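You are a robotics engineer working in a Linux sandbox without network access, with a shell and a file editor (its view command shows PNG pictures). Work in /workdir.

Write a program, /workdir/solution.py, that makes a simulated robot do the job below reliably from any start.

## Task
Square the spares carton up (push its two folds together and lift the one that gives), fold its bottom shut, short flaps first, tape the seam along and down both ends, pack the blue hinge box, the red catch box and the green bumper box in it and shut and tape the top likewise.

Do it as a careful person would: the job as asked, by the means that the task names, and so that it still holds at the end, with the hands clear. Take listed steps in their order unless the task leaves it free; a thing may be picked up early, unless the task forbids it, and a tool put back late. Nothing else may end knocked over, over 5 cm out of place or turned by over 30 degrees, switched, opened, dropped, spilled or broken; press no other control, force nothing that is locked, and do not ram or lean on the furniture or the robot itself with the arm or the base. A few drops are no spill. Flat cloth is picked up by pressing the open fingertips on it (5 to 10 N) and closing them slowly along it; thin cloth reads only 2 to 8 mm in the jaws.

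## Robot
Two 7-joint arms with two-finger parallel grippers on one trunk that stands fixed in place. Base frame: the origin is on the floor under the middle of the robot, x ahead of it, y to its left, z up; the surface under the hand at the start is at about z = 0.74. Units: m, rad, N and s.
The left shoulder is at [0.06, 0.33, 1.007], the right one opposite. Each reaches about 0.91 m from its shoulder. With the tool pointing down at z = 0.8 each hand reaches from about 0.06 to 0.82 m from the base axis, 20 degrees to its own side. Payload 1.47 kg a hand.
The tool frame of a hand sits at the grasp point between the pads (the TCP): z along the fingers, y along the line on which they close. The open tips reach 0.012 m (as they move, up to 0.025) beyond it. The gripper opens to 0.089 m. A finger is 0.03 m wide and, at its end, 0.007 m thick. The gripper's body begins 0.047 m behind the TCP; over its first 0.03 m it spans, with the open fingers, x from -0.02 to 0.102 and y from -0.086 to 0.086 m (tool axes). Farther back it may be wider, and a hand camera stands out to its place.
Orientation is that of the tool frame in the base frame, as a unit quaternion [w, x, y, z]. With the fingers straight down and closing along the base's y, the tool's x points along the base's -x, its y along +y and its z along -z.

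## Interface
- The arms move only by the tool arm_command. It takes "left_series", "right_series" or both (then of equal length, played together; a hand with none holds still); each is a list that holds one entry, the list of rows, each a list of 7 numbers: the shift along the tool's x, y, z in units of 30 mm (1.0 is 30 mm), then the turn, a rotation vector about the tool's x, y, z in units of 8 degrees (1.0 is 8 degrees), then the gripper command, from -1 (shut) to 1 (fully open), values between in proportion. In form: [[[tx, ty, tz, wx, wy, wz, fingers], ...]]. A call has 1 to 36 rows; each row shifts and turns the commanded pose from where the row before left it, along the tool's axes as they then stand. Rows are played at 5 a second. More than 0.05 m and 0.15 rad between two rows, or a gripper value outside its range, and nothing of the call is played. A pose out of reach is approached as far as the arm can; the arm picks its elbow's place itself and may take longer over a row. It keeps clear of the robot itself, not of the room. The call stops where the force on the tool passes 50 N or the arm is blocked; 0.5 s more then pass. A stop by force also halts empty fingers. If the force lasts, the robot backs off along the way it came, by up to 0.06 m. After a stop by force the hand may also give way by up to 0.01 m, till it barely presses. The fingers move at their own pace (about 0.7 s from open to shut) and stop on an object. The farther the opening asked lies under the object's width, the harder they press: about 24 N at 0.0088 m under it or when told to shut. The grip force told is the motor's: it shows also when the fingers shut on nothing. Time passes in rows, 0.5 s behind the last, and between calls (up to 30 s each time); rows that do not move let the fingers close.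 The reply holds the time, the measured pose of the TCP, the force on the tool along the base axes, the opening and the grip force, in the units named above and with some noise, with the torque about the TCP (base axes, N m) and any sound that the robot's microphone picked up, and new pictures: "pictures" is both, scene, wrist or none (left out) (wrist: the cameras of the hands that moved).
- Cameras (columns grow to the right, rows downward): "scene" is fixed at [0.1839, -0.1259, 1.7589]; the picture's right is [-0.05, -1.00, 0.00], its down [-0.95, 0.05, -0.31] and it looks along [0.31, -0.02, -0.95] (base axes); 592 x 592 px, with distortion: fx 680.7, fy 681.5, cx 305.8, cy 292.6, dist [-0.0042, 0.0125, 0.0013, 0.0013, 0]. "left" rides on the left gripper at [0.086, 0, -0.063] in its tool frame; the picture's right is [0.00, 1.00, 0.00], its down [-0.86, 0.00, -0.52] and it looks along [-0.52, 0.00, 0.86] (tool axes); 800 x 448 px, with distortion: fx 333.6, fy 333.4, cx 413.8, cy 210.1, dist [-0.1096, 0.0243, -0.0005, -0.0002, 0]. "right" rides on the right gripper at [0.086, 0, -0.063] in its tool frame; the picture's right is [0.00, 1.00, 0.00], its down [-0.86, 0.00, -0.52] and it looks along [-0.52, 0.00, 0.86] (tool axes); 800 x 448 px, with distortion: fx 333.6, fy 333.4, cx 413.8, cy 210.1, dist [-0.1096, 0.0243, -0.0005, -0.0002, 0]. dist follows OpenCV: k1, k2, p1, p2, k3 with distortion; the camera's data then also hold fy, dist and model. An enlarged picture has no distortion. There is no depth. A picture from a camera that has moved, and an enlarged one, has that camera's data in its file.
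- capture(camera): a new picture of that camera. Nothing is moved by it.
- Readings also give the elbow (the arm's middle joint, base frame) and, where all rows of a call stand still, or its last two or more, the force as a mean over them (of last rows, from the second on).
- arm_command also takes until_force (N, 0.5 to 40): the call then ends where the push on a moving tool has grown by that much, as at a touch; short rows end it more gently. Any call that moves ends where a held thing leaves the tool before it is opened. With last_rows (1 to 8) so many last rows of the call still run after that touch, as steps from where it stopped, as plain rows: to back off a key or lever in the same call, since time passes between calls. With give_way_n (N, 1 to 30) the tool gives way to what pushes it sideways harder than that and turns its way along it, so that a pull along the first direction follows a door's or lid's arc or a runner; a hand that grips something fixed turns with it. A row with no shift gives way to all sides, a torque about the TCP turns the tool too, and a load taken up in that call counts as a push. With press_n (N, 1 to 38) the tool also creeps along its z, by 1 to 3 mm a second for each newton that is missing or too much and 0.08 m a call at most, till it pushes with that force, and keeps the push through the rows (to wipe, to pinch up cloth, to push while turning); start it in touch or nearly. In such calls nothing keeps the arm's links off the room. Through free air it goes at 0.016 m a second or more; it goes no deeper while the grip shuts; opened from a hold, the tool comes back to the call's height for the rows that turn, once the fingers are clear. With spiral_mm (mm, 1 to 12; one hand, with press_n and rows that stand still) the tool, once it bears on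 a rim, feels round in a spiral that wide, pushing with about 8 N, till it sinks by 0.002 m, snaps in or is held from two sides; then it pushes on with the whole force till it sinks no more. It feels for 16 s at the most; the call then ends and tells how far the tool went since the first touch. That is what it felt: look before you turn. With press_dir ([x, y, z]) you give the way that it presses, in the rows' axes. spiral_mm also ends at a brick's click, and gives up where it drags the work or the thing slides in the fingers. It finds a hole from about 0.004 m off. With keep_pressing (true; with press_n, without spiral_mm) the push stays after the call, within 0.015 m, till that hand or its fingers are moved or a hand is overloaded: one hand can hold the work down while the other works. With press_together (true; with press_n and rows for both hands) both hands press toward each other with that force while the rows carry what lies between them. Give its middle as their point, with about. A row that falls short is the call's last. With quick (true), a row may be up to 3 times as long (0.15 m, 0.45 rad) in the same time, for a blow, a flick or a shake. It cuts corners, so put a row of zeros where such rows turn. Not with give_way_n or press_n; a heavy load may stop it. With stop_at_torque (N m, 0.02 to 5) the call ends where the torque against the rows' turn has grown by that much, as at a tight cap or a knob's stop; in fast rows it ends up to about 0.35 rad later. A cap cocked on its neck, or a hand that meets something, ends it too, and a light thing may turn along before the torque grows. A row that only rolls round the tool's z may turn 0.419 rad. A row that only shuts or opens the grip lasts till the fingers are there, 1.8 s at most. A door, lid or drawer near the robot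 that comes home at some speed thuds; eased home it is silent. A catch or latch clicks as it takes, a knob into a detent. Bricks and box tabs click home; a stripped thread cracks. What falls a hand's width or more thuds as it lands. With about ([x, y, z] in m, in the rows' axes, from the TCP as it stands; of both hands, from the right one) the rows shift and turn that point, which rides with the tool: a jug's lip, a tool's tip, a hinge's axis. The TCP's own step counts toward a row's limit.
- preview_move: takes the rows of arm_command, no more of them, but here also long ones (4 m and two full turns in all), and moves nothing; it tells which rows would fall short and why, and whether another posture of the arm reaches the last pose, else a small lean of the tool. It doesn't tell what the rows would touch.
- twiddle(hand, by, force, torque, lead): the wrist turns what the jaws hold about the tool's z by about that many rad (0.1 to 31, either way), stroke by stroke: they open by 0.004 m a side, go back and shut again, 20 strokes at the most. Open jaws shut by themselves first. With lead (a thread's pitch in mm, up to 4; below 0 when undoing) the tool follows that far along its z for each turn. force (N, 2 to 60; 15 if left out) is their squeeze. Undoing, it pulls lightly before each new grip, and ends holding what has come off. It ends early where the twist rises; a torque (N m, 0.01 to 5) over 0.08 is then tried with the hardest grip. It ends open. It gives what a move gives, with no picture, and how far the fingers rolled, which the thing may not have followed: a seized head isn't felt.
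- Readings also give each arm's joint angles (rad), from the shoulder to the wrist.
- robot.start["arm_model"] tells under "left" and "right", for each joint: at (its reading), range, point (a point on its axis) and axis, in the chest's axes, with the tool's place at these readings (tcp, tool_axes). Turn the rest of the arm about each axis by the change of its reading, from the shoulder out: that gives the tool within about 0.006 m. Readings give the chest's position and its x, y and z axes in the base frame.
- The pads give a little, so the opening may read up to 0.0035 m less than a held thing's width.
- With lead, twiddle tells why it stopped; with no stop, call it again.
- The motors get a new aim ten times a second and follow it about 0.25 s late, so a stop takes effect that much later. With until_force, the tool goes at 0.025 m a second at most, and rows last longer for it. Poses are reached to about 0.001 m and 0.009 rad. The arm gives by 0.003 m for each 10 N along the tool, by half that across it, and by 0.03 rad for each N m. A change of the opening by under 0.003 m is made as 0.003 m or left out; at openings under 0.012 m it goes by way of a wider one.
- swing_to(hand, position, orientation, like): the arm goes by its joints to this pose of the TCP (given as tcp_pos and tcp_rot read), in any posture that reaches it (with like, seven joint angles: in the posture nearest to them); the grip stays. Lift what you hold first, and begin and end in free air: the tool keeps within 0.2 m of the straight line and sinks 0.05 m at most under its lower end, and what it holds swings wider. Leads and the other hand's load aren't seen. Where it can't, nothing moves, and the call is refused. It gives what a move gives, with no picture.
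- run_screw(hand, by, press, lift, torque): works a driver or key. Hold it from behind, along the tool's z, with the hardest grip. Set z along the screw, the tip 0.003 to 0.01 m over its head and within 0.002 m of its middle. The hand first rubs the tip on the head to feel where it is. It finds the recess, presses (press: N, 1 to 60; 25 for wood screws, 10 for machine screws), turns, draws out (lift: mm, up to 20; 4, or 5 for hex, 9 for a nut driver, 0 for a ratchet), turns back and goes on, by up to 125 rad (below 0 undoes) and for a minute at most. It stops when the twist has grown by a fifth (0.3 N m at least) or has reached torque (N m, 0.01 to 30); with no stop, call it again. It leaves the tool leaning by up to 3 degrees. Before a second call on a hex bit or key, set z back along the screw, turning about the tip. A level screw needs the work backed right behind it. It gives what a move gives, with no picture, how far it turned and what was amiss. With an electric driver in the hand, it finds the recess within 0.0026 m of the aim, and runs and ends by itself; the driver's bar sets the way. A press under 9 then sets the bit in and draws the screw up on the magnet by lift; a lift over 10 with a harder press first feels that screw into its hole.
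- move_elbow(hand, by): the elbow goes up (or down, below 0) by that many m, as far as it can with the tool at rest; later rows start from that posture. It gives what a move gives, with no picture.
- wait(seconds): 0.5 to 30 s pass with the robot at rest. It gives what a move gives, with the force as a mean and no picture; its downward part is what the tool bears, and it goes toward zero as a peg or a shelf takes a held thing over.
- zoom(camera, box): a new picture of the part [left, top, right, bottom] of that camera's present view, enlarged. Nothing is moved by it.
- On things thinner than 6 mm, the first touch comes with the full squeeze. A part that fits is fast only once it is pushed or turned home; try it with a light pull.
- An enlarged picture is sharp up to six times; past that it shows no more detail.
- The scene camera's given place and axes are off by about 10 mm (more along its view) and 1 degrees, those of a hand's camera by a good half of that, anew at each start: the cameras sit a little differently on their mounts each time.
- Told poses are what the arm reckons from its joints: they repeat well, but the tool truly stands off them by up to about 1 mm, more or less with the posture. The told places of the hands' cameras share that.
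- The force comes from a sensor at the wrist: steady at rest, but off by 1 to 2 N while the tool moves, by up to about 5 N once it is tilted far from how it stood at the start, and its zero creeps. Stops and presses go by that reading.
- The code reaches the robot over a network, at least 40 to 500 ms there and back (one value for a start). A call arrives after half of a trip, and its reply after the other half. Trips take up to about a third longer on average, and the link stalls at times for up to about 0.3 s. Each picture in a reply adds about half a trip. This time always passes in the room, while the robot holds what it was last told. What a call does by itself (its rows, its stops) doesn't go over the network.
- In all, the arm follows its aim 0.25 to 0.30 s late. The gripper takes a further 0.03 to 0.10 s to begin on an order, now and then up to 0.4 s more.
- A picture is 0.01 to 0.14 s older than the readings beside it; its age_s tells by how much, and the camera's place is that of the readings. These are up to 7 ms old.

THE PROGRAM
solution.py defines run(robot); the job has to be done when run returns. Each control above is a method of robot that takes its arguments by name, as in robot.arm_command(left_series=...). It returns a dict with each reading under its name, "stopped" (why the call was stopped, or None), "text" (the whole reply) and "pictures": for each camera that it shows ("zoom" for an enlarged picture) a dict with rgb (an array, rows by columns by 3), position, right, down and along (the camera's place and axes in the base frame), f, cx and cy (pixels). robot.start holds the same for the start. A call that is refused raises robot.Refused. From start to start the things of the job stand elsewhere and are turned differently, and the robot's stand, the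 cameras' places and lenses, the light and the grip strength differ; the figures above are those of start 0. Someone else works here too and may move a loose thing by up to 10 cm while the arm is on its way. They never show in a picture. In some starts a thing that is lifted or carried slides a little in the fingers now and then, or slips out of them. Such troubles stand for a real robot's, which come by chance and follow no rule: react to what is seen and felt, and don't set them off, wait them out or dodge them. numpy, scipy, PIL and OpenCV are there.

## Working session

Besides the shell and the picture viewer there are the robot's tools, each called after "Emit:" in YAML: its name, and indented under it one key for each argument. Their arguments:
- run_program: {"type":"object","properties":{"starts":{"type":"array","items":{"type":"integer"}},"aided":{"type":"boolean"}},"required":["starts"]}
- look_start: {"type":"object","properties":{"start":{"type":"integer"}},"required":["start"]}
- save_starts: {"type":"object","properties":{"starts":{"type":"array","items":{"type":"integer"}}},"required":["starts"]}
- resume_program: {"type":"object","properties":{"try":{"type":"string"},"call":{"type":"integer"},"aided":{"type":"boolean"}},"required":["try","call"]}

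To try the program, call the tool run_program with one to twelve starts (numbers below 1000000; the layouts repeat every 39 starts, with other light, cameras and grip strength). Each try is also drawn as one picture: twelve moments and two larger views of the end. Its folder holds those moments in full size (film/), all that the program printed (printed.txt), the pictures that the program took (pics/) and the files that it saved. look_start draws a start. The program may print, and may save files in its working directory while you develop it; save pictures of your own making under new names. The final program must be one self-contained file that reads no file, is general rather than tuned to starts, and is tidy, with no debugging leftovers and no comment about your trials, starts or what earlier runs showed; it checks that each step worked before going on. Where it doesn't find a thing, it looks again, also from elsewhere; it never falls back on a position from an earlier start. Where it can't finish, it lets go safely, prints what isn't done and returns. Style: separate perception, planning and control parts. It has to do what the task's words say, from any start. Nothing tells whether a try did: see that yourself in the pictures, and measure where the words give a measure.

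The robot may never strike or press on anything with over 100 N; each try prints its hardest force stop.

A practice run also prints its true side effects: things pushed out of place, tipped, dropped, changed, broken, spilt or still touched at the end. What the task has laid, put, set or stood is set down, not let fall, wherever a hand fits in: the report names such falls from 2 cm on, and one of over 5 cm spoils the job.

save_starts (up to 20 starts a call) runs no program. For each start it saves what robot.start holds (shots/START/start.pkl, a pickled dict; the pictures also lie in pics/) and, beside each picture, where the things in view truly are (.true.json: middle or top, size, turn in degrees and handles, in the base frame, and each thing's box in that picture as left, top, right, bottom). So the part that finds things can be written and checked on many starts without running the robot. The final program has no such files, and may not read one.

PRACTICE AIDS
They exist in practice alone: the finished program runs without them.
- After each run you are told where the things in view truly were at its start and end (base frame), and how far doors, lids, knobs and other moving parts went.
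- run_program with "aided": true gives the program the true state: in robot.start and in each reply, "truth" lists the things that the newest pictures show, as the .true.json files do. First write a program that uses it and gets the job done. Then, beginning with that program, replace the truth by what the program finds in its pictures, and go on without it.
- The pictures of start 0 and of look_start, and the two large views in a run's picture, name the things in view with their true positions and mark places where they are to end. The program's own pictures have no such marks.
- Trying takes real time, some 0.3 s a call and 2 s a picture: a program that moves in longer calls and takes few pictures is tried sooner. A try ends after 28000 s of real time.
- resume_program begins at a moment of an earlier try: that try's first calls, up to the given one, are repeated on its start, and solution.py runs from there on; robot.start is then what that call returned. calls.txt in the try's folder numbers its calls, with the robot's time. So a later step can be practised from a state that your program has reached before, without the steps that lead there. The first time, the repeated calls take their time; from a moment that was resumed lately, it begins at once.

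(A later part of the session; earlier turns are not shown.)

```bash
cd /workdir; cat prog/p0_base.py prog/p3_control.py; sed -n 308,325p prog/p4_job.py
```

```text
"""Squares a flat carton up, shuts and tapes its bottom, packs three boxes and shuts and tapes its top.

The parts of this file: geometry and the shapes of things, perception (the two hand cameras),
planning (poses and paths), control (the arms), and the job itself.
"""
import itertools
import math
import re
from contextlib import suppress
from dataclasses import dataclass, field, replace
from functools import lru_cache, partial
from math import cos, pi, radians as rad, sin

import cv2
import numpy as np
from scipy.ndimage import map_coordinates
from scipy.spatial.transform import Rotation


class Failure(Exception):
    """A step could not be done."""


# ======================================================================================
# Geometry
# ======================================================================================

X, Y, Z = np.eye(3)
HANDS = ("left", "right")
SIDE = {"left": -1, "right": 1}  # the end or side of the carton at which each hand works
TABLE = 0.74


def norm(v):
    return float(np.linalg.norm(v))


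def unit(v):
    return np.asarray(v, float) / norm(v)


def level(heading):
    """The horizontal unit vector with this heading."""
    return np.array([cos(heading), sin(heading), 0.0])


def on_table(xy, height=0.0):
    return np.array([xy[0], xy[1], TABLE + height])


def wrap(angle, period=2 * pi):
    return (angle + period / 2) % period - period / 2


def rotation(vector):
    return cv2.Rodrigues(np.asarray(vector, float))[0]


def rotation_vector(matrix):
    return Rotation.from_matrix(matrix).as_rotvec()


def frame(z, x):
    """Axes with this z, and with x as near as can be to the one given."""
    z = unit(z)
    x = unit(x - z * (x @ z))
    return np.column_stack([x, np.cross(z, x), z])


def leaning(ahead, lean, camera=None):
    """Axes of a hand that points down, its tips leading toward `ahead`; the camera trails unless told."""
    return frame(ahead * sin(lean) - Z * cos(lean), -ahead if camera is None else camera)


@dataclass(frozen=True)
class Pose:
    """Place and axes of a TCP, and the opening of the jaws (None: as they are)."""
    p: np.ndarray
    R: np.ndarray
    gap: float = None

    def moved(self, shift):
        return replace(self, p=self.p + shift)

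    def backed(self, distance):
        return self.moved(-self.R[:, 2] * distance)

    def at_height(self, z):
        return self.moved(Z * (z - self.p[2]))

    def opened(self, gap):
        return replace(self, gap=gap)

    def apply(self, points):
        """Where points that are given in its own axes are."""
        return self.p + points @ self.R.T

    def then(self, other):
        """The pose that is `other` when seen from this one."""
        return Pose(self.apply(other.p), self.R @ other.R)

    def inverse(self):
        return Pose(-self.R.T @ self.p, self.R.T)

    def is_near(self, other, distance, angle):
        return norm(self.p - other.p) < distance and norm(rotation_vector(self.R.T @ other.R)) < angle

    def nudged(self, v):
        """Shifted by v[:3] and turned by v[3:], in its own axes."""
        return self.then(Pose(v[:3], rotation(v[3:])))


# ======================================================================================
# Shapes of the hand and of the things
# ======================================================================================

OPEN, SHUT = 0.0887, 0.0
FINGER_HALF_WIDTH = 0.0155
FINGER_THICKNESS = 0.0075
CAMERA_PLACE = np.array([0.086, 0.0, -0.063])
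CAMERA_PITCH = rad(31)


def tip_reach(gap):
    """How far the fingertips stand beyond the TCP; they swing on links as the jaws open."""
    return math.sqrt(0.055 ** 2 - (gap / 2 - 0.0082) ** 2) - 0.030


def fingertips_at(point, axes, gap, x=0.0, y=0.0):
    """The pose that puts the spot (x, y) of the plane of the fingertips at `point`."""
    return Pose(point - axes @ [x, y, tip_reach(gap)], axes, gap)


@dataclass(frozen=True)
class Block:
    """A cuboid: its middle, its axes as columns and its half sizes. With no height it is a disc."""
    middle: np.ndarray
    axes: np.ndarray
    half: np.ndarray

    def points(self, shares, inset=0.0):
        """The points of a grid through the block; `shares` runs from -1 to 1 along each of its axes."""
        grid = np.array(list(itertools.product(*shares))) * np.maximum(self.half - inset, 0)
        return self.middle + grid @ self.axes.T

    def corners(self):
        return self.points([(-1, 1)] * 3)


CARD = 0.0035
LENGTH, WIDTH = 0.200, 0.140  # inside the carton
LONG_WALL, SHORT_WALL = 0.101, 0.0935  # heights, from crease to crease
FLAP = 0.071
FLAP_INSET = 0.003
FLAT_CORNER = rad(2)
LYING, BOTTOM_UP, UPRIGHT = "lying", "bottom up", "upright"
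LONG_FLAPS, SHORT_FLAPS = {"left": 0, "right": 2}, {"left": 3, "right": 1}  # the walls, by the hand that folds them


@dataclass(frozen=True)
class Carton:
    """The carton. `xy` is its axis when it stands, and the middle of its lowest wall when it lies.

    `corner` is the angle at its folds (near 0: flat). `flaps` holds the angles (0: open, pi/2: shut)
    of the four flaps at its upper end, or the end left of `heading` when it lies, then of the other four.
    """
    stance: str
    xy: np.ndarray
    heading: float
    corner: float = pi / 2
    flaps: np.ndarray = field(default_factory=lambda: np.zeros(8))

    @property
    def along(self):
        return level(self.heading)

    @property
    def across(self):
        return level(self.heading + pi / 2)

    @property
    def middle(self):
        if self.stance == LYING:
            slant = self.along * cos(self.corner) + Z * sin(self.corner)
            return on_table(self.xy, CARD) + slant * WIDTH / 2
        return on_table(self.xy, LONG_WALL / 2 + (FLAP if self.stance == BOTTOM_UP else CARD / 2))

    @property
    def top(self):
        """The middle of the upper face of the standing carton, once that is shut."""
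        return self.middle + Z * (LONG_WALL + CARD) / 2

    def parameters(self):
        return np.r_[self.xy, self.heading, self.corner, self.flaps]

    def with_parameters(self, v):
        return replace(self, xy=v[:2], heading=v[2], corner=v[3], flaps=v[4:])

    def with_flap(self, i, angle):
        return replace(self, flaps=np.where(np.arange(8) == i, angle, self.flaps))

    def is_at(self, place, distance, angle):
        return (self.stance == place.stance and norm(self.xy - place.xy) < distance
                and abs(wrap(self.heading - place.heading)) < angle)

    def walls(self):
        """The four walls, with axes that run round the carton, outward and toward its upper end."""
        along = self.along
        inward, axis = (Z, self.across) if self.stance == LYING else (self.across, Z)
        slant = along * cos(self.corner) + inward * sin(self.corner)
        end = along * sin(self.corner) - inward * cos(self.corner)
        return [Block(self.middle + offset + outward * CARD / 2, np.column_stack([run, outward, axis]),
                      np.array([length, CARD, height]) / 2)
                for offset, run, outward, length, height in ((-slant * WIDTH / 2, along, -inward, LENGTH, LONG_WALL),
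                                                             (along * LENGTH / 2, slant, end, WIDTH, SHORT_WALL),
                                                             (slant * WIDTH / 2, along, inward, LENGTH, LONG_WALL),
                                                             (-along * LENGTH / 2, slant, -end, WIDTH, SHORT_WALL))]

    def blocks(self):
        walls = self.walls()
        return walls + [flap_of(wall, angle, end) for end, angles in ((1, self.flaps[:4]), (-1, self.flaps[4:]))
                        for wall, angle in zip(walls, angles)]


def flap_of(wall, angle, end=1):
    """The flap at one end of a wall, with axes along its crease, out of its face and toward its free edge."""
    run, outward, axis = wall.axes.T
    way, face = end * axis * cos(angle) - outward * sin(angle), outward * cos(angle) + end * axis * sin(angle)
    return Block(wall.middle + end * axis * wall.half[2] + way * FLAP / 2, np.column_stack([run, face, way]),
                 np.array([wall.half[0] - FLAP_INSET, CARD / 2, FLAP / 2]))


BOX_SIZES = {"blue": (0.095, 0.052, 0.036), "red": (0.075, 0.048, 0.038), "green": (0.060, 0.040, 0.028)}


@dataclass(frozen=True)
class Box:
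    """A box on the table; `size` is its length (along `heading`), width and height as it lies."""
    colour: str
    xy: np.ndarray
    heading: float
    size: tuple

    def parameters(self):
        return np.r_[self.xy, self.heading]

    def with_parameters(self, v):
        return replace(self, xy=v[:2], heading=v[2])

    def is_at(self, place, distance, angle):
        return (self.size == place.size and norm(self.xy - place.xy) < distance
                and abs(wrap(self.heading - place.heading, pi)) < angle)

    def blocks(self):
        return [Block(on_table(self.xy, self.size[2] / 2), rotation(Z * self.heading), np.array(self.size) / 2)]


# The tape gun's own axes: x from the handle to the nose, z along the roller, origin in its middle.
GUN_ROLLER = np.array([0.1415, -0.0505, 0.0])
GUN_GRIP = np.array([-0.058, -0.017, 0.003])
GUN_HANDLE_WIDTH = 0.022
ROLLER_RADIUS = 0.012
GUN_CORE = Block(np.array([0.0363, 0.010, 0.0264]), np.eye(3), np.array([0.0373, 0.0373, 0.0]))
GUN_HANDLE = Block(np.array([-0.0885, -0.017, 0.0]), np.eye(3), np.array([0.063, 0.0107, 0.0114]))
# On its other side a plate leaves only this of the handle to be seen, and a rim of the core.
GUN_BARE_HANDLE = Block(np.array([-0.096, -0.017, 0.0]), np.eye(3), np.array([0.0555, 0.0107, 0.0114]))
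GUN_CORE_RIM = Block(np.array([0.037, 0.032, -0.0264]), np.eye(3), np.array([0.018, 0.004, 0.0]))
RIGHT_WAY_UP, ON_EDGE, UPSIDE_DOWN = "right way up", "on edge", "upside down"
# How it rests on the table: the height of its middle, its pitch and its roll.
GUN_RESTS = {RIGHT_WAY_UP: (0.029, 0.0, 0.0), ON_EDGE: (0.046, rad(-7), pi / 2), UPSIDE_DOWN: (0.029, 0.0, pi)}


@dataclass(frozen=True)
class Gun:
    """The tape gun, at `pose` nudged by `nudge`. Its blocks are its red parts: the roll's core and the handle."""
    pose: Pose
    stance: str = RIGHT_WAY_UP
    nudge: np.ndarray = field(default_factory=lambda: np.zeros(6))

    @staticmethod
    def lying(xy, heading, stance=RIGHT_WAY_UP):
        height, pitch, roll = GUN_RESTS[stance]
        return Gun(Pose(on_table(xy, height), rotation(Z * heading) @ rotation(Y * pitch) @ rotation(X * roll)), stance)

    @property
    def place(self):
        return self.pose.nudged(self.nudge)

    @property
    def xy(self):
        return self.place.p[:2]

    @property
    def heading(self):
        return math.atan2(*self.place.R[1::-1, 0])

    def is_at(self, other, distance, angle):
        return self.place.is_near(other.place, distance, angle)

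    def parameters(self):
        return self.nudge

    def with_parameters(self, v):
        return replace(self, nudge=v)

    def blocks(self):
        place = self.place
        parts = [GUN_CORE, GUN_HANDLE] if self.stance == RIGHT_WAY_UP else [GUN_BARE_HANDLE]
        return [Block(place.apply(part.middle), place.R, part.half) for part in parts]


# ======================================================================================
# Control
# ======================================================================================

ROW_SECONDS, ROW_SHIFT, ROW_TURN, MOST_ROWS = 0.2, 0.03, rad(8), 36
TOUCHED, BLOCKED, TOO_FAR, DROPPED = "met something", "was blocked", "could not reach", "lost what it held"


class Arms:
    """Moves the two hands along paths given in the base frame, and keeps the latest readings."""

    def __init__(self, robot):
        self.robot = robot
        self.readings = dict(robot.start)
        self.models = {hand: ArmModel(robot.start, hand) for hand in HANDS}
        self.aim = {hand: self.pose(hand) for hand in HANDS}
        self.loads = {}  # the width of what a hand holds

    # ---- readings

    def _note(self, reply):
        self.readings.update(reply)
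        return reply

    def pose(self, hand):
        w, x, y, z = self.readings[hand + "_tcp_rot"]
        return Pose(np.array(self.readings[hand + "_tcp_pos"]), Rotation.from_quat([x, y, z, w]).as_matrix(),
                    min(self.readings[hand + "_finger_gap"], OPEN))

    def forces(self):
        return {hand: np.array(self.readings[hand + "_ft_force"]) for hand in HANDS}

    def joints(self, hand):
        return np.array(self.readings[hand + "_joint angles"])

    def picture(self, hand):
        return self._note(self.robot.capture(camera=hand))["pictures"][hand]

    def wait(self, seconds):
        self._note(self.robot.wait(seconds=seconds))

    # ---- playing rows

    def _settle(self, *hands):
        """Takes the measured poses as the commanded ones, as the robot does after a stop."""
        for hand in hands:
            self.aim[hand] = self.pose(hand).opened(self.aim[hand].gap)

    def _rows(self, hand, poses):
        rows = []
        for pose in poses:
            last = self.aim[hand]
            self.aim[hand] = pose = pose.opened(last.gap if pose.gap is None else pose.gap)
            shift = last.R.T @ (pose.p - last.p) / ROW_SHIFT
            turn = rotation_vector(last.R.T @ pose.R) / ROW_TURN
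            rows.append([*shift.tolist(), *turn.tolist(), float(np.clip(2 * pose.gap / OPEN - 1, -1, 1))])
        return rows

    def _lost_a_load(self):
        before = len(self.loads)
        self.loads = {hand: width for hand, width in self.loads.items() if self.pose(hand).gap > width / 2}
        return len(self.loads) < before

    def _play(self, paths, **options):
        """Plays one pose a row. Returns None, or why it ended early."""
        row, count = 0, len(next(iter(paths.values())))
        while row < count:
            series = {hand + "_series": [self._rows(hand, path[row:row + MOST_ROWS])] for hand, path in paths.items()}
            reply = self._note(self.robot.arm_command(pictures="none", **series, **options))
            stopped, too_far = reply["stopped"], "out of reach" in reply["text"]
            self._settle(*(HANDS if stopped else paths if too_far else ()))
            if self._lost_a_load():
                return DROPPED
            if not stopped:
                if too_far:
                    return TOO_FAR
                row += MOST_ROWS
            elif "left the tool" in stopped:  # also told when fingers merely cease to press on something
                row += max(int(re.search(r"row (\d+)", stopped).group(1)) - 1, 0)
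            else:
                return TOUCHED if "as much as was asked" in stopped else BLOCKED
        return None

    # ---- moves

    def attempt(self, paths, speed=0.15, spin=0.6, hold=1, **options):
        """Goes through each hand's waypoints, the hands in step. Returns None, or why it ended early."""
        paths = {hand: path if isinstance(path, list) else [path] for hand, path in paths.items()}
        rows = {hand: [] for hand in paths}
        here = {hand: self.aim[hand] for hand in paths}
        for i in range(max(map(len, paths.values()))):
            there = {hand: path[min(i, len(path) - 1)] for hand, path in paths.items()}
            turns = {hand: rotation_vector(here[hand].R.T @ there[hand].R) for hand in paths}
            seconds = max(max(norm(there[hand].p - here[hand].p) / speed, norm(turns[hand]) / spin) for hand in paths)
            steps = max(1, math.ceil(seconds / ROW_SECONDS))
            for hand in paths:
                a, b = here[hand], there[hand]
                rows[hand] += [Pose(a.p + (b.p - a.p) * s, a.R @ rotation(turns[hand] * s), b.gap)
                               for s in np.arange(1, steps + 1) / steps]
            here = there
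        return self._play({hand: path + path[-1:] * hold for hand, path in rows.items()}, **options)

    def move(self, paths, **options):
        """As `attempt`, for paths that have to be followed to their end."""
        why = self.attempt(paths, **options)
        if why:
            raise Failure(f"a hand {why}")

    def approach(self, paths, force=7.0):
        """Goes slowly along paths that should be free, but are not if something has been moved."""
        self.move(paths, speed=0.025, until_force=force)

    def touch(self, paths, force=3.0, speed=0.025):
        """Goes along the paths until a hand meets something. Tells whether one did."""
        why = self.attempt(paths, speed=speed, hold=0, until_force=force)
        if why in (TOO_FAR, DROPPED):
            raise Failure(f"a hand {why}")
        return why is not None

    def push(self, wanted, most, free=None, give=0.0006):
        """Shifts the hands in short steps until each pushes as wanted: {hand: [(direction, force), ...]}.

        No hand goes farther than `most`. `free` is what the hands felt before they touched,
        and `give` about how far they yield for each newton.
        """
        free, start = free or self.forces(), dict(self.aim)
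        pushes = [(hand, way, force) for hand in wanted for way, force in wanted[hand]]
        slack = np.array([0.8 + 0.06 * force for _, _, force in pushes])
        gains, last = np.full(len(pushes), give), np.zeros(len(pushes))
        for _ in range(20):
            missing = np.array([force + (self.forces()[hand] - free[hand]) @ way for hand, way, force in pushes])
            steps = np.clip(missing * gains, -0.006, 0.006) * (abs(missing) > slack)
            gains[steps * last < 0] /= 3
            last = np.where(steps == 0, last, steps)
            if abs(steps).max() < 0.0003:
                return
            goals = {hand: self.aim[hand] for hand in wanted}
            for (hand, way, _), step in zip(pushes, steps):
                goals[hand] = goals[hand].moved(way * step)
            if any(norm(goals[hand].p - start[hand].p) > most for hand in wanted):
                break
            self.move(goals, speed=0.03)
        if np.any(missing > 2 * slack):
            raise Failure("a hand found nothing to push on")

    def grip(self, hand, width):
        """Shuts the jaws. Tells whether they hold something of this width."""
        self._play({hand: [self.aim[hand].opened(SHUT)] * 3})
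        if abs(self.pose(hand).gap - width) < 0.005:
            self.loads[hand] = width
        return hand in self.loads

    def release(self, hand, gap):
        self.loads.pop(hand, None)
        self._play({hand: [self.aim[hand].opened(gap)] * 3})

    def set_down(self, hand, pose, gap):
        """Lowers what the hand holds from just above `pose` until it stands, and opens the jaws to `gap`."""
        self.touch({hand: pose.moved(-Z * 0.012).opened(None)}, force=2.5, speed=0.015)
        self.release(hand, gap)

    # ---- through free air

    def rise(self, hands, height, speed=0.2):
        """Lifts those of the hands that are lower straight up to `height`, as far as their reach allows."""
        low = {hand: self.models[hand].within_reach(self.aim[hand].at_height(height))
               for hand in hands if self.aim[hand].p[2] < height - 0.005}
        why = low and self.attempt(low, speed=speed, hold=0)
        if why in (BLOCKED, DROPPED):
            raise Failure(f"a hand {why}")

    def travel(self, goals):
        """Goes straight to the goals, each wrist turning the way round that its joints allow."""
        planned = {hand: self.models[hand].posture(goal, self.joints(hand))[0] for hand, goal in goals.items()}
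        paths = {hand: self.models[hand].transit(self.aim[hand], goal, self.joints(hand), planned[hand])
                 for hand, goal in goals.items()}
        why = TOO_FAR
        if all(paths.values()):
            count = max(map(len, paths.values()))
            why = self._play({hand: path + path[-1:] * (count + 2 - len(path)) for hand, path in paths.items()})
        if why in (BLOCKED, DROPPED):
            raise Failure(f"a hand {why}")
        for hand, goal in goals.items():
            if why:
                self.swing(hand, goal)
            elif hand not in self.loads and is_contorted(self.joints(hand), planned[hand]):
                with suppress(Failure):
                    self.swing(hand, goal)
            self._settle(hand)

    def go_over(self, goals, height):
        """Rises to `height`, and travels at no less to above the goals."""
        self.rise(goals, height)
        self.travel({hand: self.models[hand].within_reach(goal.at_height(max(goal.p[2], height)))
                     for hand, goal in goals.items()})

    def swing(self, hand, goal):
        """Goes to `goal` by the joints, into the arm's usual posture."""
        x, y, z, w = Rotation.from_matrix(goal.R).as_quat().tolist()
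        like, _ = self.models[hand].posture(goal)
        try:
            self._note(self.robot.swing_to(hand=hand, position=goal.p.tolist(), orientation=[w, x, y, z],
                                           like=like.tolist()))
        except self.robot.Refused as refusal:
            raise Failure(f"the {hand} arm found no way ({refusal})") from None
        self._settle(hand)
        self.move({hand: goal})
        self._settle(hand)
        arms.move(lift(squeeze, np.radians([4, 7, 10])), speed=0.012)
        arms.move(lift(squeeze, np.radians([15, 25, 40])), speed=0.03)
        if (arms.forces()["right"] - free["right"]) @ carton.along < 11.0:  # more: it rises in one piece, still flat
            arms.move(lift(squeeze, np.radians([50, 60, 68])), speed=0.04)
            arms.move(lift(0.0, np.radians([55, 40, 30])), speed=0.08)
        else:
            arms.move(lift(0.0, np.radians([25, 10, 3])), speed=0.05)
        arms.move(parted({hand: arms.aim[hand] for hand in HANDS}, carton, 0.02))
        self.scene.see_carton(replace(carton, corner=rad(27)))

    def bend_past_square(self):
        """Pushes the lifted fold over so far that the carton is square once it has sprung back."""
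        arms, carton = self.arms, self.carton

        def poses(corner):
            return {"left": backstop(carton, corner), "right": straddle(carton, corner, -0.005)}

        apart = parted(poses(carton.corner), carton, 0.008)
```

```bash
cd /workdir; cat prog/p2_planning.py
```

```text
# ======================================================================================
# Planning: the arms' kinematics
# ======================================================================================

USUAL_POSTURE = np.array([0.0, 0.3, 0.0, 1.6, 0.0, 1.2, 0.0])


class ArmModel:
    """Tells which poses an arm reaches, and which way round its wrist has to turn to get there."""

    def __init__(self, start, hand):
        data = start["arm_model"][hand]
        origin, chest = np.array(start["chest position"]), np.array(start["chest axes"])
        self.zero = np.array(data["at"])
        self.low, self.high = np.array(data["range"]).T
        self.low[5] = -0.35  # the arm does not follow a line on which its wrist would flip over
        self.points = origin + np.array(data["point"]) @ chest
        self.axes = np.array([unit(axis) for axis in data["axis"]]) @ chest
        x, _, z = np.array(data["tool_axes"]) @ chest
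        self.tool = Pose(origin + np.array(data["tcp"]) @ chest, frame(z, x))
        self.shoulder = self.points[0]

    def chain(self, joints):
        """The tool's pose, and a point on each joint's axis and that axis."""
        turn, shift = np.eye(3), np.zeros(3)
        points, axes = np.empty((7, 3)), np.empty((7, 3))
        for i, angle in enumerate(joints - self.zero):
            points[i], axes[i] = turn @ self.points[i] + shift, turn @ self.axes[i]
            step = rotation(axes[i] * angle)
            turn, shift = step @ turn, step @ (shift - points[i]) + points[i]
        return Pose(turn @ self.tool.p + shift, turn @ self.tool.R), points, axes

    def solve(self, goal, joints, rounds=50):
        """The joint angles for `goal` that are found from `joints`, elbow high, and the error that is left."""
        for i in range(rounds):
            tool, points, axes = self.chain(joints)
            error = np.r_[goal.p - tool.p, 0.3 * rotation_vector(goal.R @ tool.R.T)]
            jacobian = np.vstack([np.cross(axes, tool.p - points).T, 0.3 * axes.T])
            inverse = jacobian.T @ np.linalg.inv(jacobian @ jacobian.T + 1e-4 * np.eye(6))
            step = inverse @ error * min(1.0, 0.1 / (norm(error) + 1e-9))
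            if i < 0.7 * rounds:
                wish = np.maximum(0, self.low + 0.4 - joints) - np.maximum(0, joints - self.high + 0.4)
                wish[:3] += 0.5 * np.cross(axes[:3], points[3] - points[:3])[:, 2]
                step += wish - inverse @ jacobian @ wish
            joints = np.clip(joints + step * min(1.0, 0.4 / (abs(step).max() + 1e-9)), self.low, self.high)
        return joints, norm(error)

    def posture(self, goal, near=USUAL_POSTURE):
        """The best joint angles for `goal` near the given ones, and the error that is left."""
        def cost(solution):
            joints, error = solution
            leeway = min(0.3, (joints - self.low).min(), (self.high - joints).min())
            return 1000 * error + abs(joints - near) @ [1, 1, 1, 1, 0.7, 0.5, 0.2] - 5 * leeway
        return min((self.solve(goal, np.r_[near[:4], np.clip(near[4] + roll, -3, 3), near[5], twist])
                    for roll in (0, 1.5, -1.5) for twist in (-2, 0, 2)), key=cost)

    def reaches(self, goal, leeway=0.025):
        """Whether `goal` is in reach, with some length of arm and some turn of the joints to spare."""
        joints, error = self.posture(goal.moved(unit(goal.p - self.shoulder) * leeway))
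        return error < 1e-3 and min((joints - self.low).min(), (self.high - joints).min()) > 0.15

    def follows(self, path):
        """Whether the arm gets down to the first pose, and from each to the next, without a change of posture."""
        joints, _ = self.posture(path[0])
        for pose in [path[0].moved(Z * HOVER)] + path:
            joints, error = self.solve(pose, joints)
            if error > 1e-3 or min((joints - self.low).min(), (self.high - joints).min()) < 0.15:
                return False
        return True

    def within_reach(self, goal):
        """`goal`, drawn in toward the shoulder if the arm is too short for it."""
        inward = unit((self.shoulder - goal.p) * [1, 1, 0])
        while norm(goal.backed(0.2).p - self.shoulder) > 0.62 and not self.reaches(goal, 0.01):
            goal = goal.moved(inward * 0.03)
        return goal

    def transit(self, start, goal, joints, goal_joints):
        """Rows along the straight line to `goal`, turned as the joints would turn the tool; or None."""
        count = 2
        while count < 100:
            rows = [Pose(start.p + (goal.p - start.p) * s, self.chain(joints + (goal_joints - joints) * s)[0].R, goal.gap)
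                    for s in np.arange(1, count) / count] + [goal]
            turns = [norm(rotation_vector(a.R.T @ b.R)) for a, b in zip([start] + rows, rows)]
            if norm(goal.p - start.p) / count < 0.045 and max(turns) < 0.14:
                return rows
            count += 1 + count // 6
        return None


def is_contorted(joints, planned):
    """Whether the wrist has gone round the other way than planned, or the shoulder has wound itself up."""
    return abs(joints[4] - planned[4]) > 2.5 or abs(joints[0] - joints[2]) > 2.6


# ======================================================================================
# Planning: where the work is done, and where to look from
# ======================================================================================

# The carton's places: at each of them both arms reach all that they have to do there.
FOR_SQUARING = Carton(LYING, np.array([0.525, -0.03]), rad(-109), FLAT_CORNER)
FOR_TURNING = Carton(LYING, np.array([0.50, -0.06]), rad(-102))
FOR_TAPING = Carton(BOTTOM_UP, np.array([0.44, -0.18]), rad(-127))
HOVER = 0.10  # the height above a grasp from which the hand takes a last look
LOOK_BEARING = {"left": rad(75), "right": rad(-60)}
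ASIDE = {"left": Pose(np.array([0.34, 0.47, 1.12]), leaning(-X, 0.0), OPEN),
         "right": Pose(np.array([0.40, -0.42, 1.06]), leaning(-X, 0.0), OPEN)}


def look_pose(target, bearing, out, up):
    """The pose whose camera, `out` from the target toward `bearing` and `up` above it, looks at it."""
    axes = leaning(-level(bearing), math.atan2(out, up) - CAMERA_PITCH)
    return Pose(target + level(bearing) * out + Z * up - axes @ CAMERA_PLACE, axes, OPEN)


def looks_at(target, turn=0.0, out=0.27, up=0.33):
    """Poses for both hands to look at something from either side; `turn` brings them round toward the robot."""
    target = np.clip(target, [0.38, -0.25, TABLE], [0.58, 0.1, 1.0])
    return {hand: look_pose(target, LOOK_BEARING[hand] - SIDE[hand] * turn, out, up) for hand in HANDS}


def overviews(ahead):
    """Poses from which the two cameras see the table from above, `ahead` of the robot."""
    return {hand: look_pose(on_table([ahead, y]), 0.0, 0.0, 0.48) for hand, y in (("left", 0.18), ("right", -0.33))}


# ======================================================================================
# Planning: the carton
# ======================================================================================

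SQUEEZE_GAP, CLAMP_GAP, STRADDLE_GAP = 0.05, 0.06, 0.065
CLAMP_SLOPE = rad(35)


def next_slide(carton):
    """The flat carton after one more slide toward the place for squaring; a wide turn takes two."""
    turn = wrap(FOR_SQUARING.heading - carton.heading)
    heading = carton.heading + (turn if abs(turn) < rad(60) else turn / 2)
    return replace(FOR_SQUARING, xy=(FOR_SQUARING.middle - level(heading) * WIDTH / 2)[:2], heading=heading)


def drag_path(carton, goal):
    """Each hand's waypoints for sliding the carton to `goal`, pressed flat under its shut fingertips."""
    carton = replace(carton, corner=FLAT_CORNER)
    turn = wrap(goal.heading - carton.heading)
    skew = -pi / 2 - turn / 2 - carton.heading  # keeps the hands side by side all the way
    spread = 1 / max(abs(cos(skew)) / 0.14, abs(sin(skew)) / 0.10)
    stages = [(carton.middle, carton.heading)]
    stages += [(goal.middle, carton.heading + turn * s) for s in np.linspace(0, 1, 2 + int(abs(turn) / rad(10)))]
    paths = {}
    for hand in HANDS:
        axes = leaning(level(SIDE[hand] * rad(25)), rad(22), level(-SIDE[hand] * rad(20)))
        paths[hand] = [fingertips_at(middle + level(heading + skew) * SIDE[hand] * spread + Z * 0.012, axes, SHUT)
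                       for middle, heading in stages]
    return paths


def at_fold(carton, hand, lean, distance=0.0):
    """The hand behind its fold of the lying carton, the heels of its fingertips on the table.

    The lean sets how high the leading edges of the fingertips are.
    """
    inward = -SIDE[hand] * carton.along
    fold = on_table(carton.xy) - inward * (LENGTH / 2 + (WIDTH if hand == "right" else 0.0))
    edge = fold - inward * distance + Z * 2 * FINGER_HALF_WIDTH * sin(lean)
    return fingertips_at(edge, leaning(inward, lean), SQUEEZE_GAP, x=-FINGER_HALF_WIDTH)


def lifted_fold(carton, corner):
    """Where the fold that gives is when the carton has opened to the angle `corner`."""
    return on_table(carton.xy, CARD) + carton.along * (LENGTH / 2 + WIDTH * cos(corner)) + Z * WIDTH * sin(corner)


def lift_path(carton, touching, squeeze, corners):
    """Each hand's waypoints, from the poses where they touch the folds; `squeeze` eases as the carton opens."""
    paths = {hand: [] for hand in HANDS}
    for corner in corners:
        share = np.interp(corner, np.radians([4, 7, 10, 15, 25, 40]), [1.0, 0.9, 0.73, 0.45, 0.23, 0.08])
        below_fold = np.interp(corner, np.radians([25, 50]), [0.0, 0.004])
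        rise = lifted_fold(carton, corner) - lifted_fold(carton, FLAT_CORNER) - Z * below_fold
        paths["left"].append(touching["left"].moved(carton.along * squeeze * share))
        paths["right"].append(touching["right"].moved(rise - carton.along * squeeze * share))
    return paths


def backstop(carton, corner):
    """The left hand at the foot of its end wall, leaning back so that the wall can come over."""
    lean, lift = rad(44), 0.002
    height = 2 * FINGER_HALF_WIDTH * sin(lean) + lift - CARD
    inward = min(0.014, (height * cos(corner) - CARD) / sin(corner))
    return at_fold(carton, "left", lean, -inward).moved(Z * lift)


def straddle(carton, corner, pressing):
    """The right hand astride the lifted fold: one finger behind the end wall, the other over the upper wall."""
    lean = rad(25)
    axes = leaning(-carton.along, lean, carton.across)
    depth = STRADDLE_GAP * sin(lean) + pressing
    tip = (lifted_fold(carton, corner) + (carton.along + Z) * CARD
           - Z * depth - carton.along * depth * min(math.tan(lean), 1 / math.tan(corner)))
    return fingertips_at(tip, axes, STRADDLE_GAP, y=math.copysign(STRADDLE_GAP / 2, axes[:, 1] @ carton.along))


def clamp(middle, heading, roll, spread=0.0):
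    """Both hands with their fingertips on the end walls, or `spread` away; they turn the carton by `roll`."""
    up = Z * cos(roll) + level(heading + pi / 2) * sin(roll)
    poses = {}
    for hand in HANDS:
        outward = SIDE[hand] * level(heading)
        axes = frame(-outward * cos(CLAMP_SLOPE) - up * sin(CLAMP_SLOPE), -up)
        poses[hand] = fingertips_at(middle + outward * (LENGTH / 2 + CARD + spread), axes, CLAMP_GAP,
                                    x=-FINGER_HALF_WIDTH)
    return poses


def next_carry(carton, stance):
    """The carton after one more carry on its way to stand for taping, and the angles between which the hands roll."""
    same, swapped = carton.flaps, np.roll(carton.flaps, 4)
    if carton.stance == stance:
        return replace(FOR_TAPING, stance=stance, flaps=same), np.radians([15, 15])
    if carton.stance == BOTTOM_UP:
        return replace(FOR_TURNING, flaps=swapped), np.radians([20, -70])
    if stance == BOTTOM_UP:
        return replace(FOR_TAPING, flaps=swapped), np.radians([-68, 22])
    return replace(FOR_TURNING, stance=UPRIGHT, flaps=same), np.radians([45, -45])


def carry_path(carton, goal, rolls, spread):
    """Each hand's waypoints for taking the clamped carton to just above `goal`, rolling from one angle to the other."""
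    turn = wrap(goal.heading - carton.heading)
    height = 0.16 if rolls[0] != rolls[1] else carton.middle[2] - TABLE + 0.015
    stages = [clamp(on_table(carton.xy + (goal.xy - carton.xy) * s, height), carton.heading + turn * s,
                    rolls[0] + (rolls[1] - rolls[0]) * s, spread) for s in np.linspace(0, 1, 13)]
    return together(stages + [clamp(goal.middle + Z * 0.008, goal.heading, rolls[1], spread)])


def on_flap(wall, angle, radius, axes, side=1):
    """Shut fingertips on the outer (1) or inner (-1) side of a wall's upper flap, `radius` from the crease."""
    flap = flap_of(wall, angle)
    _, face, way = flap.axes.T
    clear = CARD / 2 + FINGER_HALF_WIDTH * abs(face @ axes[:, 0]) + FINGER_THICKNESS * abs(face @ axes[:, 1])
    return fingertips_at(flap.middle + way * (radius - FLAP / 2) + face * side * clear, axes, SHUT)


def on_short_flaps(carton, angle):
    walls = {hand: carton.walls()[i] for hand, i in SHORT_FLAPS.items()}
    return {hand: on_flap(wall, angle, 0.052, leaning(-wall.axes[:, 1], rad(20))) for hand, wall in walls.items()}


def on_long_flaps(carton, angle, radius=0.05):
    walls = {hand: carton.walls()[i] for hand, i in LONG_FLAPS.items()}
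    return {hand: on_flap(wall, angle, radius, leaning(-wall.axes[:, 1], rad(40), -carton.along))
            for hand, wall in walls.items()}


def inside_long_flaps(carton, angle):
    walls = {hand: carton.walls()[i] for hand, i in LONG_FLAPS.items()}
    return {hand: on_flap(wall, angle, 0.056, leaning(-wall.axes[:, 1], rad(22), -carton.along), side=-1)
            for hand, wall in walls.items()}


def sweep(poses_at, start, end):
    """Each hand's path through the poses that belong to the angles from `start` to `end`."""
    return together([poses_at(angle) for angle in np.linspace(start, end, 2 + int(abs(end - start) / rad(12)))])


def together(stages):
    """Each hand's path through a list of poses for both."""
    return {hand: [stage[hand] for stage in stages] for hand in stages[0]}


def shifted(poses, shift):
    return {hand: pose.moved(shift) for hand, pose in poses.items()}


def parted(poses, carton, distance):
    """The poses with each hand that much farther out toward its end of the carton."""
    return {hand: pose.moved(SIDE[hand] * carton.along * distance) for hand, pose in poses.items()}


# ======================================================================================
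# Planning: the tape gun
# ======================================================================================

# The hand in the gun's axes. It leans so that the handle rests against its body and the gun cannot droop.
GUN_HOLD = Pose(GUN_GRIP, leaning(X, rad(47), X))
GUN_GAP = 0.05


def above_gun(gun):
    return gun.place.then(GUN_HOLD).moved(Z * 0.12).backed(0.03).opened(OPEN)


def gun_overview(gun):
    """A pose from which the right camera sees the whole gun."""
    return look_pose(on_table(np.clip(gun.xy, [0.42, -0.55], [0.7, -0.1])), 0.0, 0.0, 0.36)


def taping_pose(carton, hold, along, up, tilt, across=0.0):
    """The hand's pose with the roller `along` the seam and `up` from its middle; the handle leads by `tilt`."""
    nose = -Z * cos(tilt) - carton.along * sin(tilt)
    axes = frame(carton.across, nose)
    roller = carton.top + carton.along * along + carton.across * across + Z * up
    return Pose(roller + axes @ (hold.p - GUN_ROLLER), axes @ hold.R)


def carrying_pose(carton):
    """The hand's pose with the gun hanging nose down over the table beside the carton, and higher than that."""
    return taping_pose(carton, GUN_HOLD, 0.05, 0.085, rad(32), 0.14)


# A place with room to turn a gun that has fallen, and how it lies there before it is turned over.
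FOR_FLIPPING = Gun.lying(np.array([0.58, -0.48]), pi, UPSIDE_DOWN)


def on_handle(gun, along, turn, lean):
    """The hand on the lying gun's handle; `turn` is from the nose to the way in which its tips lead."""
    ahead = level(gun.heading + turn)
    return Pose(on_table(gun.place.apply(GUN_GRIP * Y + X * along), 0.032), leaning(ahead, lean, ahead))


def rescue_paths(gun, home):
    """Waypoints for a hand on the handle of the fallen gun that bring it nearer to lying at home; the best first."""
    if gun.is_at(FOR_FLIPPING, 0.03, rad(15)):  # end over end, swivelling between the pads
        yield [on_handle(gun, -0.13, pi, rad(lean)).moved(level(gun.heading) * toward_nose + Z * up)
               for toward_nose, up, lean in ((0.0, 0.0, 10), (0.02, 0.12, 10), (0.06, 0.24, 10), (0.10, 0.31, 10),
                                             (0.12, 0.32, 65), (0.14, 0.25, 60), (0.20, 0.17, 50), (0.245, 0.08, 45),
                                             (0.26, 0.003, 40))]
    turn = wrap((home if gun.stance == RIGHT_WAY_UP else FOR_FLIPPING).heading - gun.heading)
    xy = home.xy if gun.stance == RIGHT_WAY_UP and abs(turn) < rad(45) else FOR_FLIPPING.xy
    for share, lean, way in itertools.product((1.0, 0.5, 0.25), np.radians([10, 30]), (0.0, pi)):
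        stages = [gun] + [Gun.lying(xy, gun.heading + turn * share * s, gun.stance) for s in np.linspace(0, 1, 9)]
        start, *slide = [on_handle(stage, GUN_HANDLE.middle[0], way, lean) for stage in stages]
        tipped = Pose(start.p + Z * 0.012, rotation(-level(gun.heading) * rad(50)) @ start.R)
        yield [start] + ([tipped] if gun.stance == ON_EDGE else slide)


# ======================================================================================
# Planning: the boxes
# ======================================================================================

PACKING_DEPTH, MOVING_DEPTH = 0.013, 0.024  # how far below a box's top the fingertips go
PACKING_LEAN = rad(9)  # keeps the camera clear of the carton's side
FINGER_ROOM = 0.008
# Where the boxes go along the carton, in turn, and how far the hand rolls to keep its knuckles off the end wall.
SLOTS = [(-0.060, rad(22)), (0.062, rad(-22)), (0.002, 0.0)]


@dataclass(frozen=True)
class Grasp:
    """A way to take a box: the hand, the turn of its camera from the box's length, its lean and its depth."""
    hand: str
    turn: float
    lean: float
    depth: float

    def width(self, box):
        return box.size[1 if abs(sin(self.turn)) < 0.5 else 0]

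    def pose(self, box):
        ahead = level(box.heading + self.turn)
        height = max(box.size[2] - self.depth, 0.006 + FINGER_HALF_WIDTH * sin(self.lean))
        tips = on_table(box.xy, height) + ahead * 0.012 * sin(self.lean)
        pose = fingertips_at(tips, leaning(ahead, self.lean, ahead), self.width(box))
        return pose.opened(min(self.width(box) + 2 * FINGER_ROOM, OPEN))


def distance_to_box(point, box):
    offset = abs(rotation(Z * box.heading)[:2, :2].T @ (point[:2] - box.xy))
    return norm(np.maximum(offset - np.array(box.size[:2]) / 2, 0))


def finger_clearance(grasp, box, others):
    """How near the open fingers come to the other boxes."""
    pose = grasp.pose(box)
    ahead = level(box.heading + grasp.turn)
    corners = [on_table(box.xy) + pose.R[:, 1] * side * (pose.gap / 2 + 0.02) + ahead * x
               for side in (-1, 1) for x in (FINGER_HALF_WIDTH, 0.0, -FINGER_HALF_WIDTH - 0.03 * sin(grasp.lean))]
    if grasp.lean > rad(45):  # the hand's body comes down to the boxes' height
        corners += [on_table(box.xy - [x, y] @ np.array([ahead, pose.R[:, 1]])[:, :2])
                    for x in (0.06, 0.09, 0.12) for y in (-0.03, 0.0, 0.03)]
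    return min((distance_to_box(corner, other) for corner in corners for other in others), default=1.0)


def choose_grasp(box, others, models, hands, turns, leans, depth):
    """The most upright grasp that is in reach and has room for the fingers, or None."""
    def awkwardness(grasp):
        outward = unit(on_table(box.xy) - on_table(models[grasp.hand].shoulder))
        return grasp.lean + 0.1 * hands.index(grasp.hand) - 0.1 * level(box.heading + grasp.turn) @ outward
    for grasp in sorted((Grasp(*way, depth) for way in itertools.product(hands, turns, leans)), key=awkwardness):
        if grasp.width(box) < OPEN - 0.01 and finger_clearance(grasp, box, others) > 0.003 and all(
                models[grasp.hand].reaches(pose) for pose in (grasp.pose(box), grasp.pose(box).moved(Z * HOVER))):
            return grasp
    return None


def packing_grasp(box, others, models):
    return choose_grasp(box, others, models, ("left",), (0.0, pi), [PACKING_LEAN], PACKING_DEPTH)


def moving_grasp(box, others, models):
    return choose_grasp(box, others, models, HANDS, np.radians([0, 180, 90, -90]), np.radians([10, 25, 40, 52]), MOVING_DEPTH)


def in_the_way(box, carton):
    """Whether the box lies where the carton is to be slid and squared, or where the left hand works at it."""
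    goal = FOR_SQUARING
    start = replace(carton, corner=FLAT_CORNER).middle if carton.stance == LYING else goal.middle
    discs = [(start + (goal.middle - start) * s, 0.222) for s in np.linspace(0, 1, 8)]
    discs += [(goal.middle - goal.along * distance, 0.065) for distance in (0.20, 0.25, 0.30)]
    return any(distance_to_box(middle, box) < radius for middle, radius in discs)


def parking(box, grasp, others, carton, models):
    """The box at the nearest free place beside the work, where the left hand can take it later; or None."""
    places = [replace(box, xy=np.array([x, y]), heading=rad(10) - grasp.turn)
              for x in np.arange(0.39, 0.70, 0.015) for y in np.arange(0.15, 0.311, 0.02)]
    for place in sorted(places, key=lambda place: norm(place.xy - box.xy) - 2 * place.xy[1]):
        if (not in_the_way(place, carton) and all(norm(place.xy - other.xy) > 0.115 for other in others)
                and all(models[grasp.hand].reaches(grasp.pose(place).moved(Z * up)) for up in (0.0, HOVER))):
            return place
    return None


def pull_path(box, model):
    """Where shut fingertips press on a far box, and where they draw it to; they lean no more than they must."""
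    outward = unit(on_table(box.xy) - on_table(model.shoulder))

    def pose_at(point):
        poses = [fingertips_at(point, leaning(outward, rad(lean), outward), SHUT, x=-FINGER_HALF_WIDTH)
                 for lean in range(10, 61, 10)]
        return next(filter(model.reaches, poses), poses[-1])
    top = on_table(box.xy, box.size[2]) + outward * 0.004
    return pose_at(top), pose_at(top - outward * 0.15)


def packing_path(carton, grasp, box, slot):
    """The hand's poses above the carton, and when the box that it holds meets the carton's floor."""
    along, roll = slot
    placed = replace(box, xy=carton.xy + carton.along[:2] * along, heading=carton.heading + pi / 2 - grasp.turn)
    pose = grasp.pose(placed).moved(Z * 2 * CARD)
    edge = on_table(placed.xy, 2 * CARD) + carton.along * math.copysign(box.size[1] / 2, roll)
    turn = rotation(carton.across * roll)
    pose = Pose(edge + turn @ (pose.p - edge), turn @ pose.R)
    return pose.moved(Z * 0.19 + carton.along * 0.03 * np.sign(roll)), pose


def spreading_pose(carton):
    """Shut fingertips between the two boxes at the carton's ends."""
    tips = on_table(carton.xy, 0.021) + carton.along * SLOTS[2][0]
    return fingertips_at(tips, leaning(carton.across, PACKING_LEAN, carton.across), SHUT)
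```

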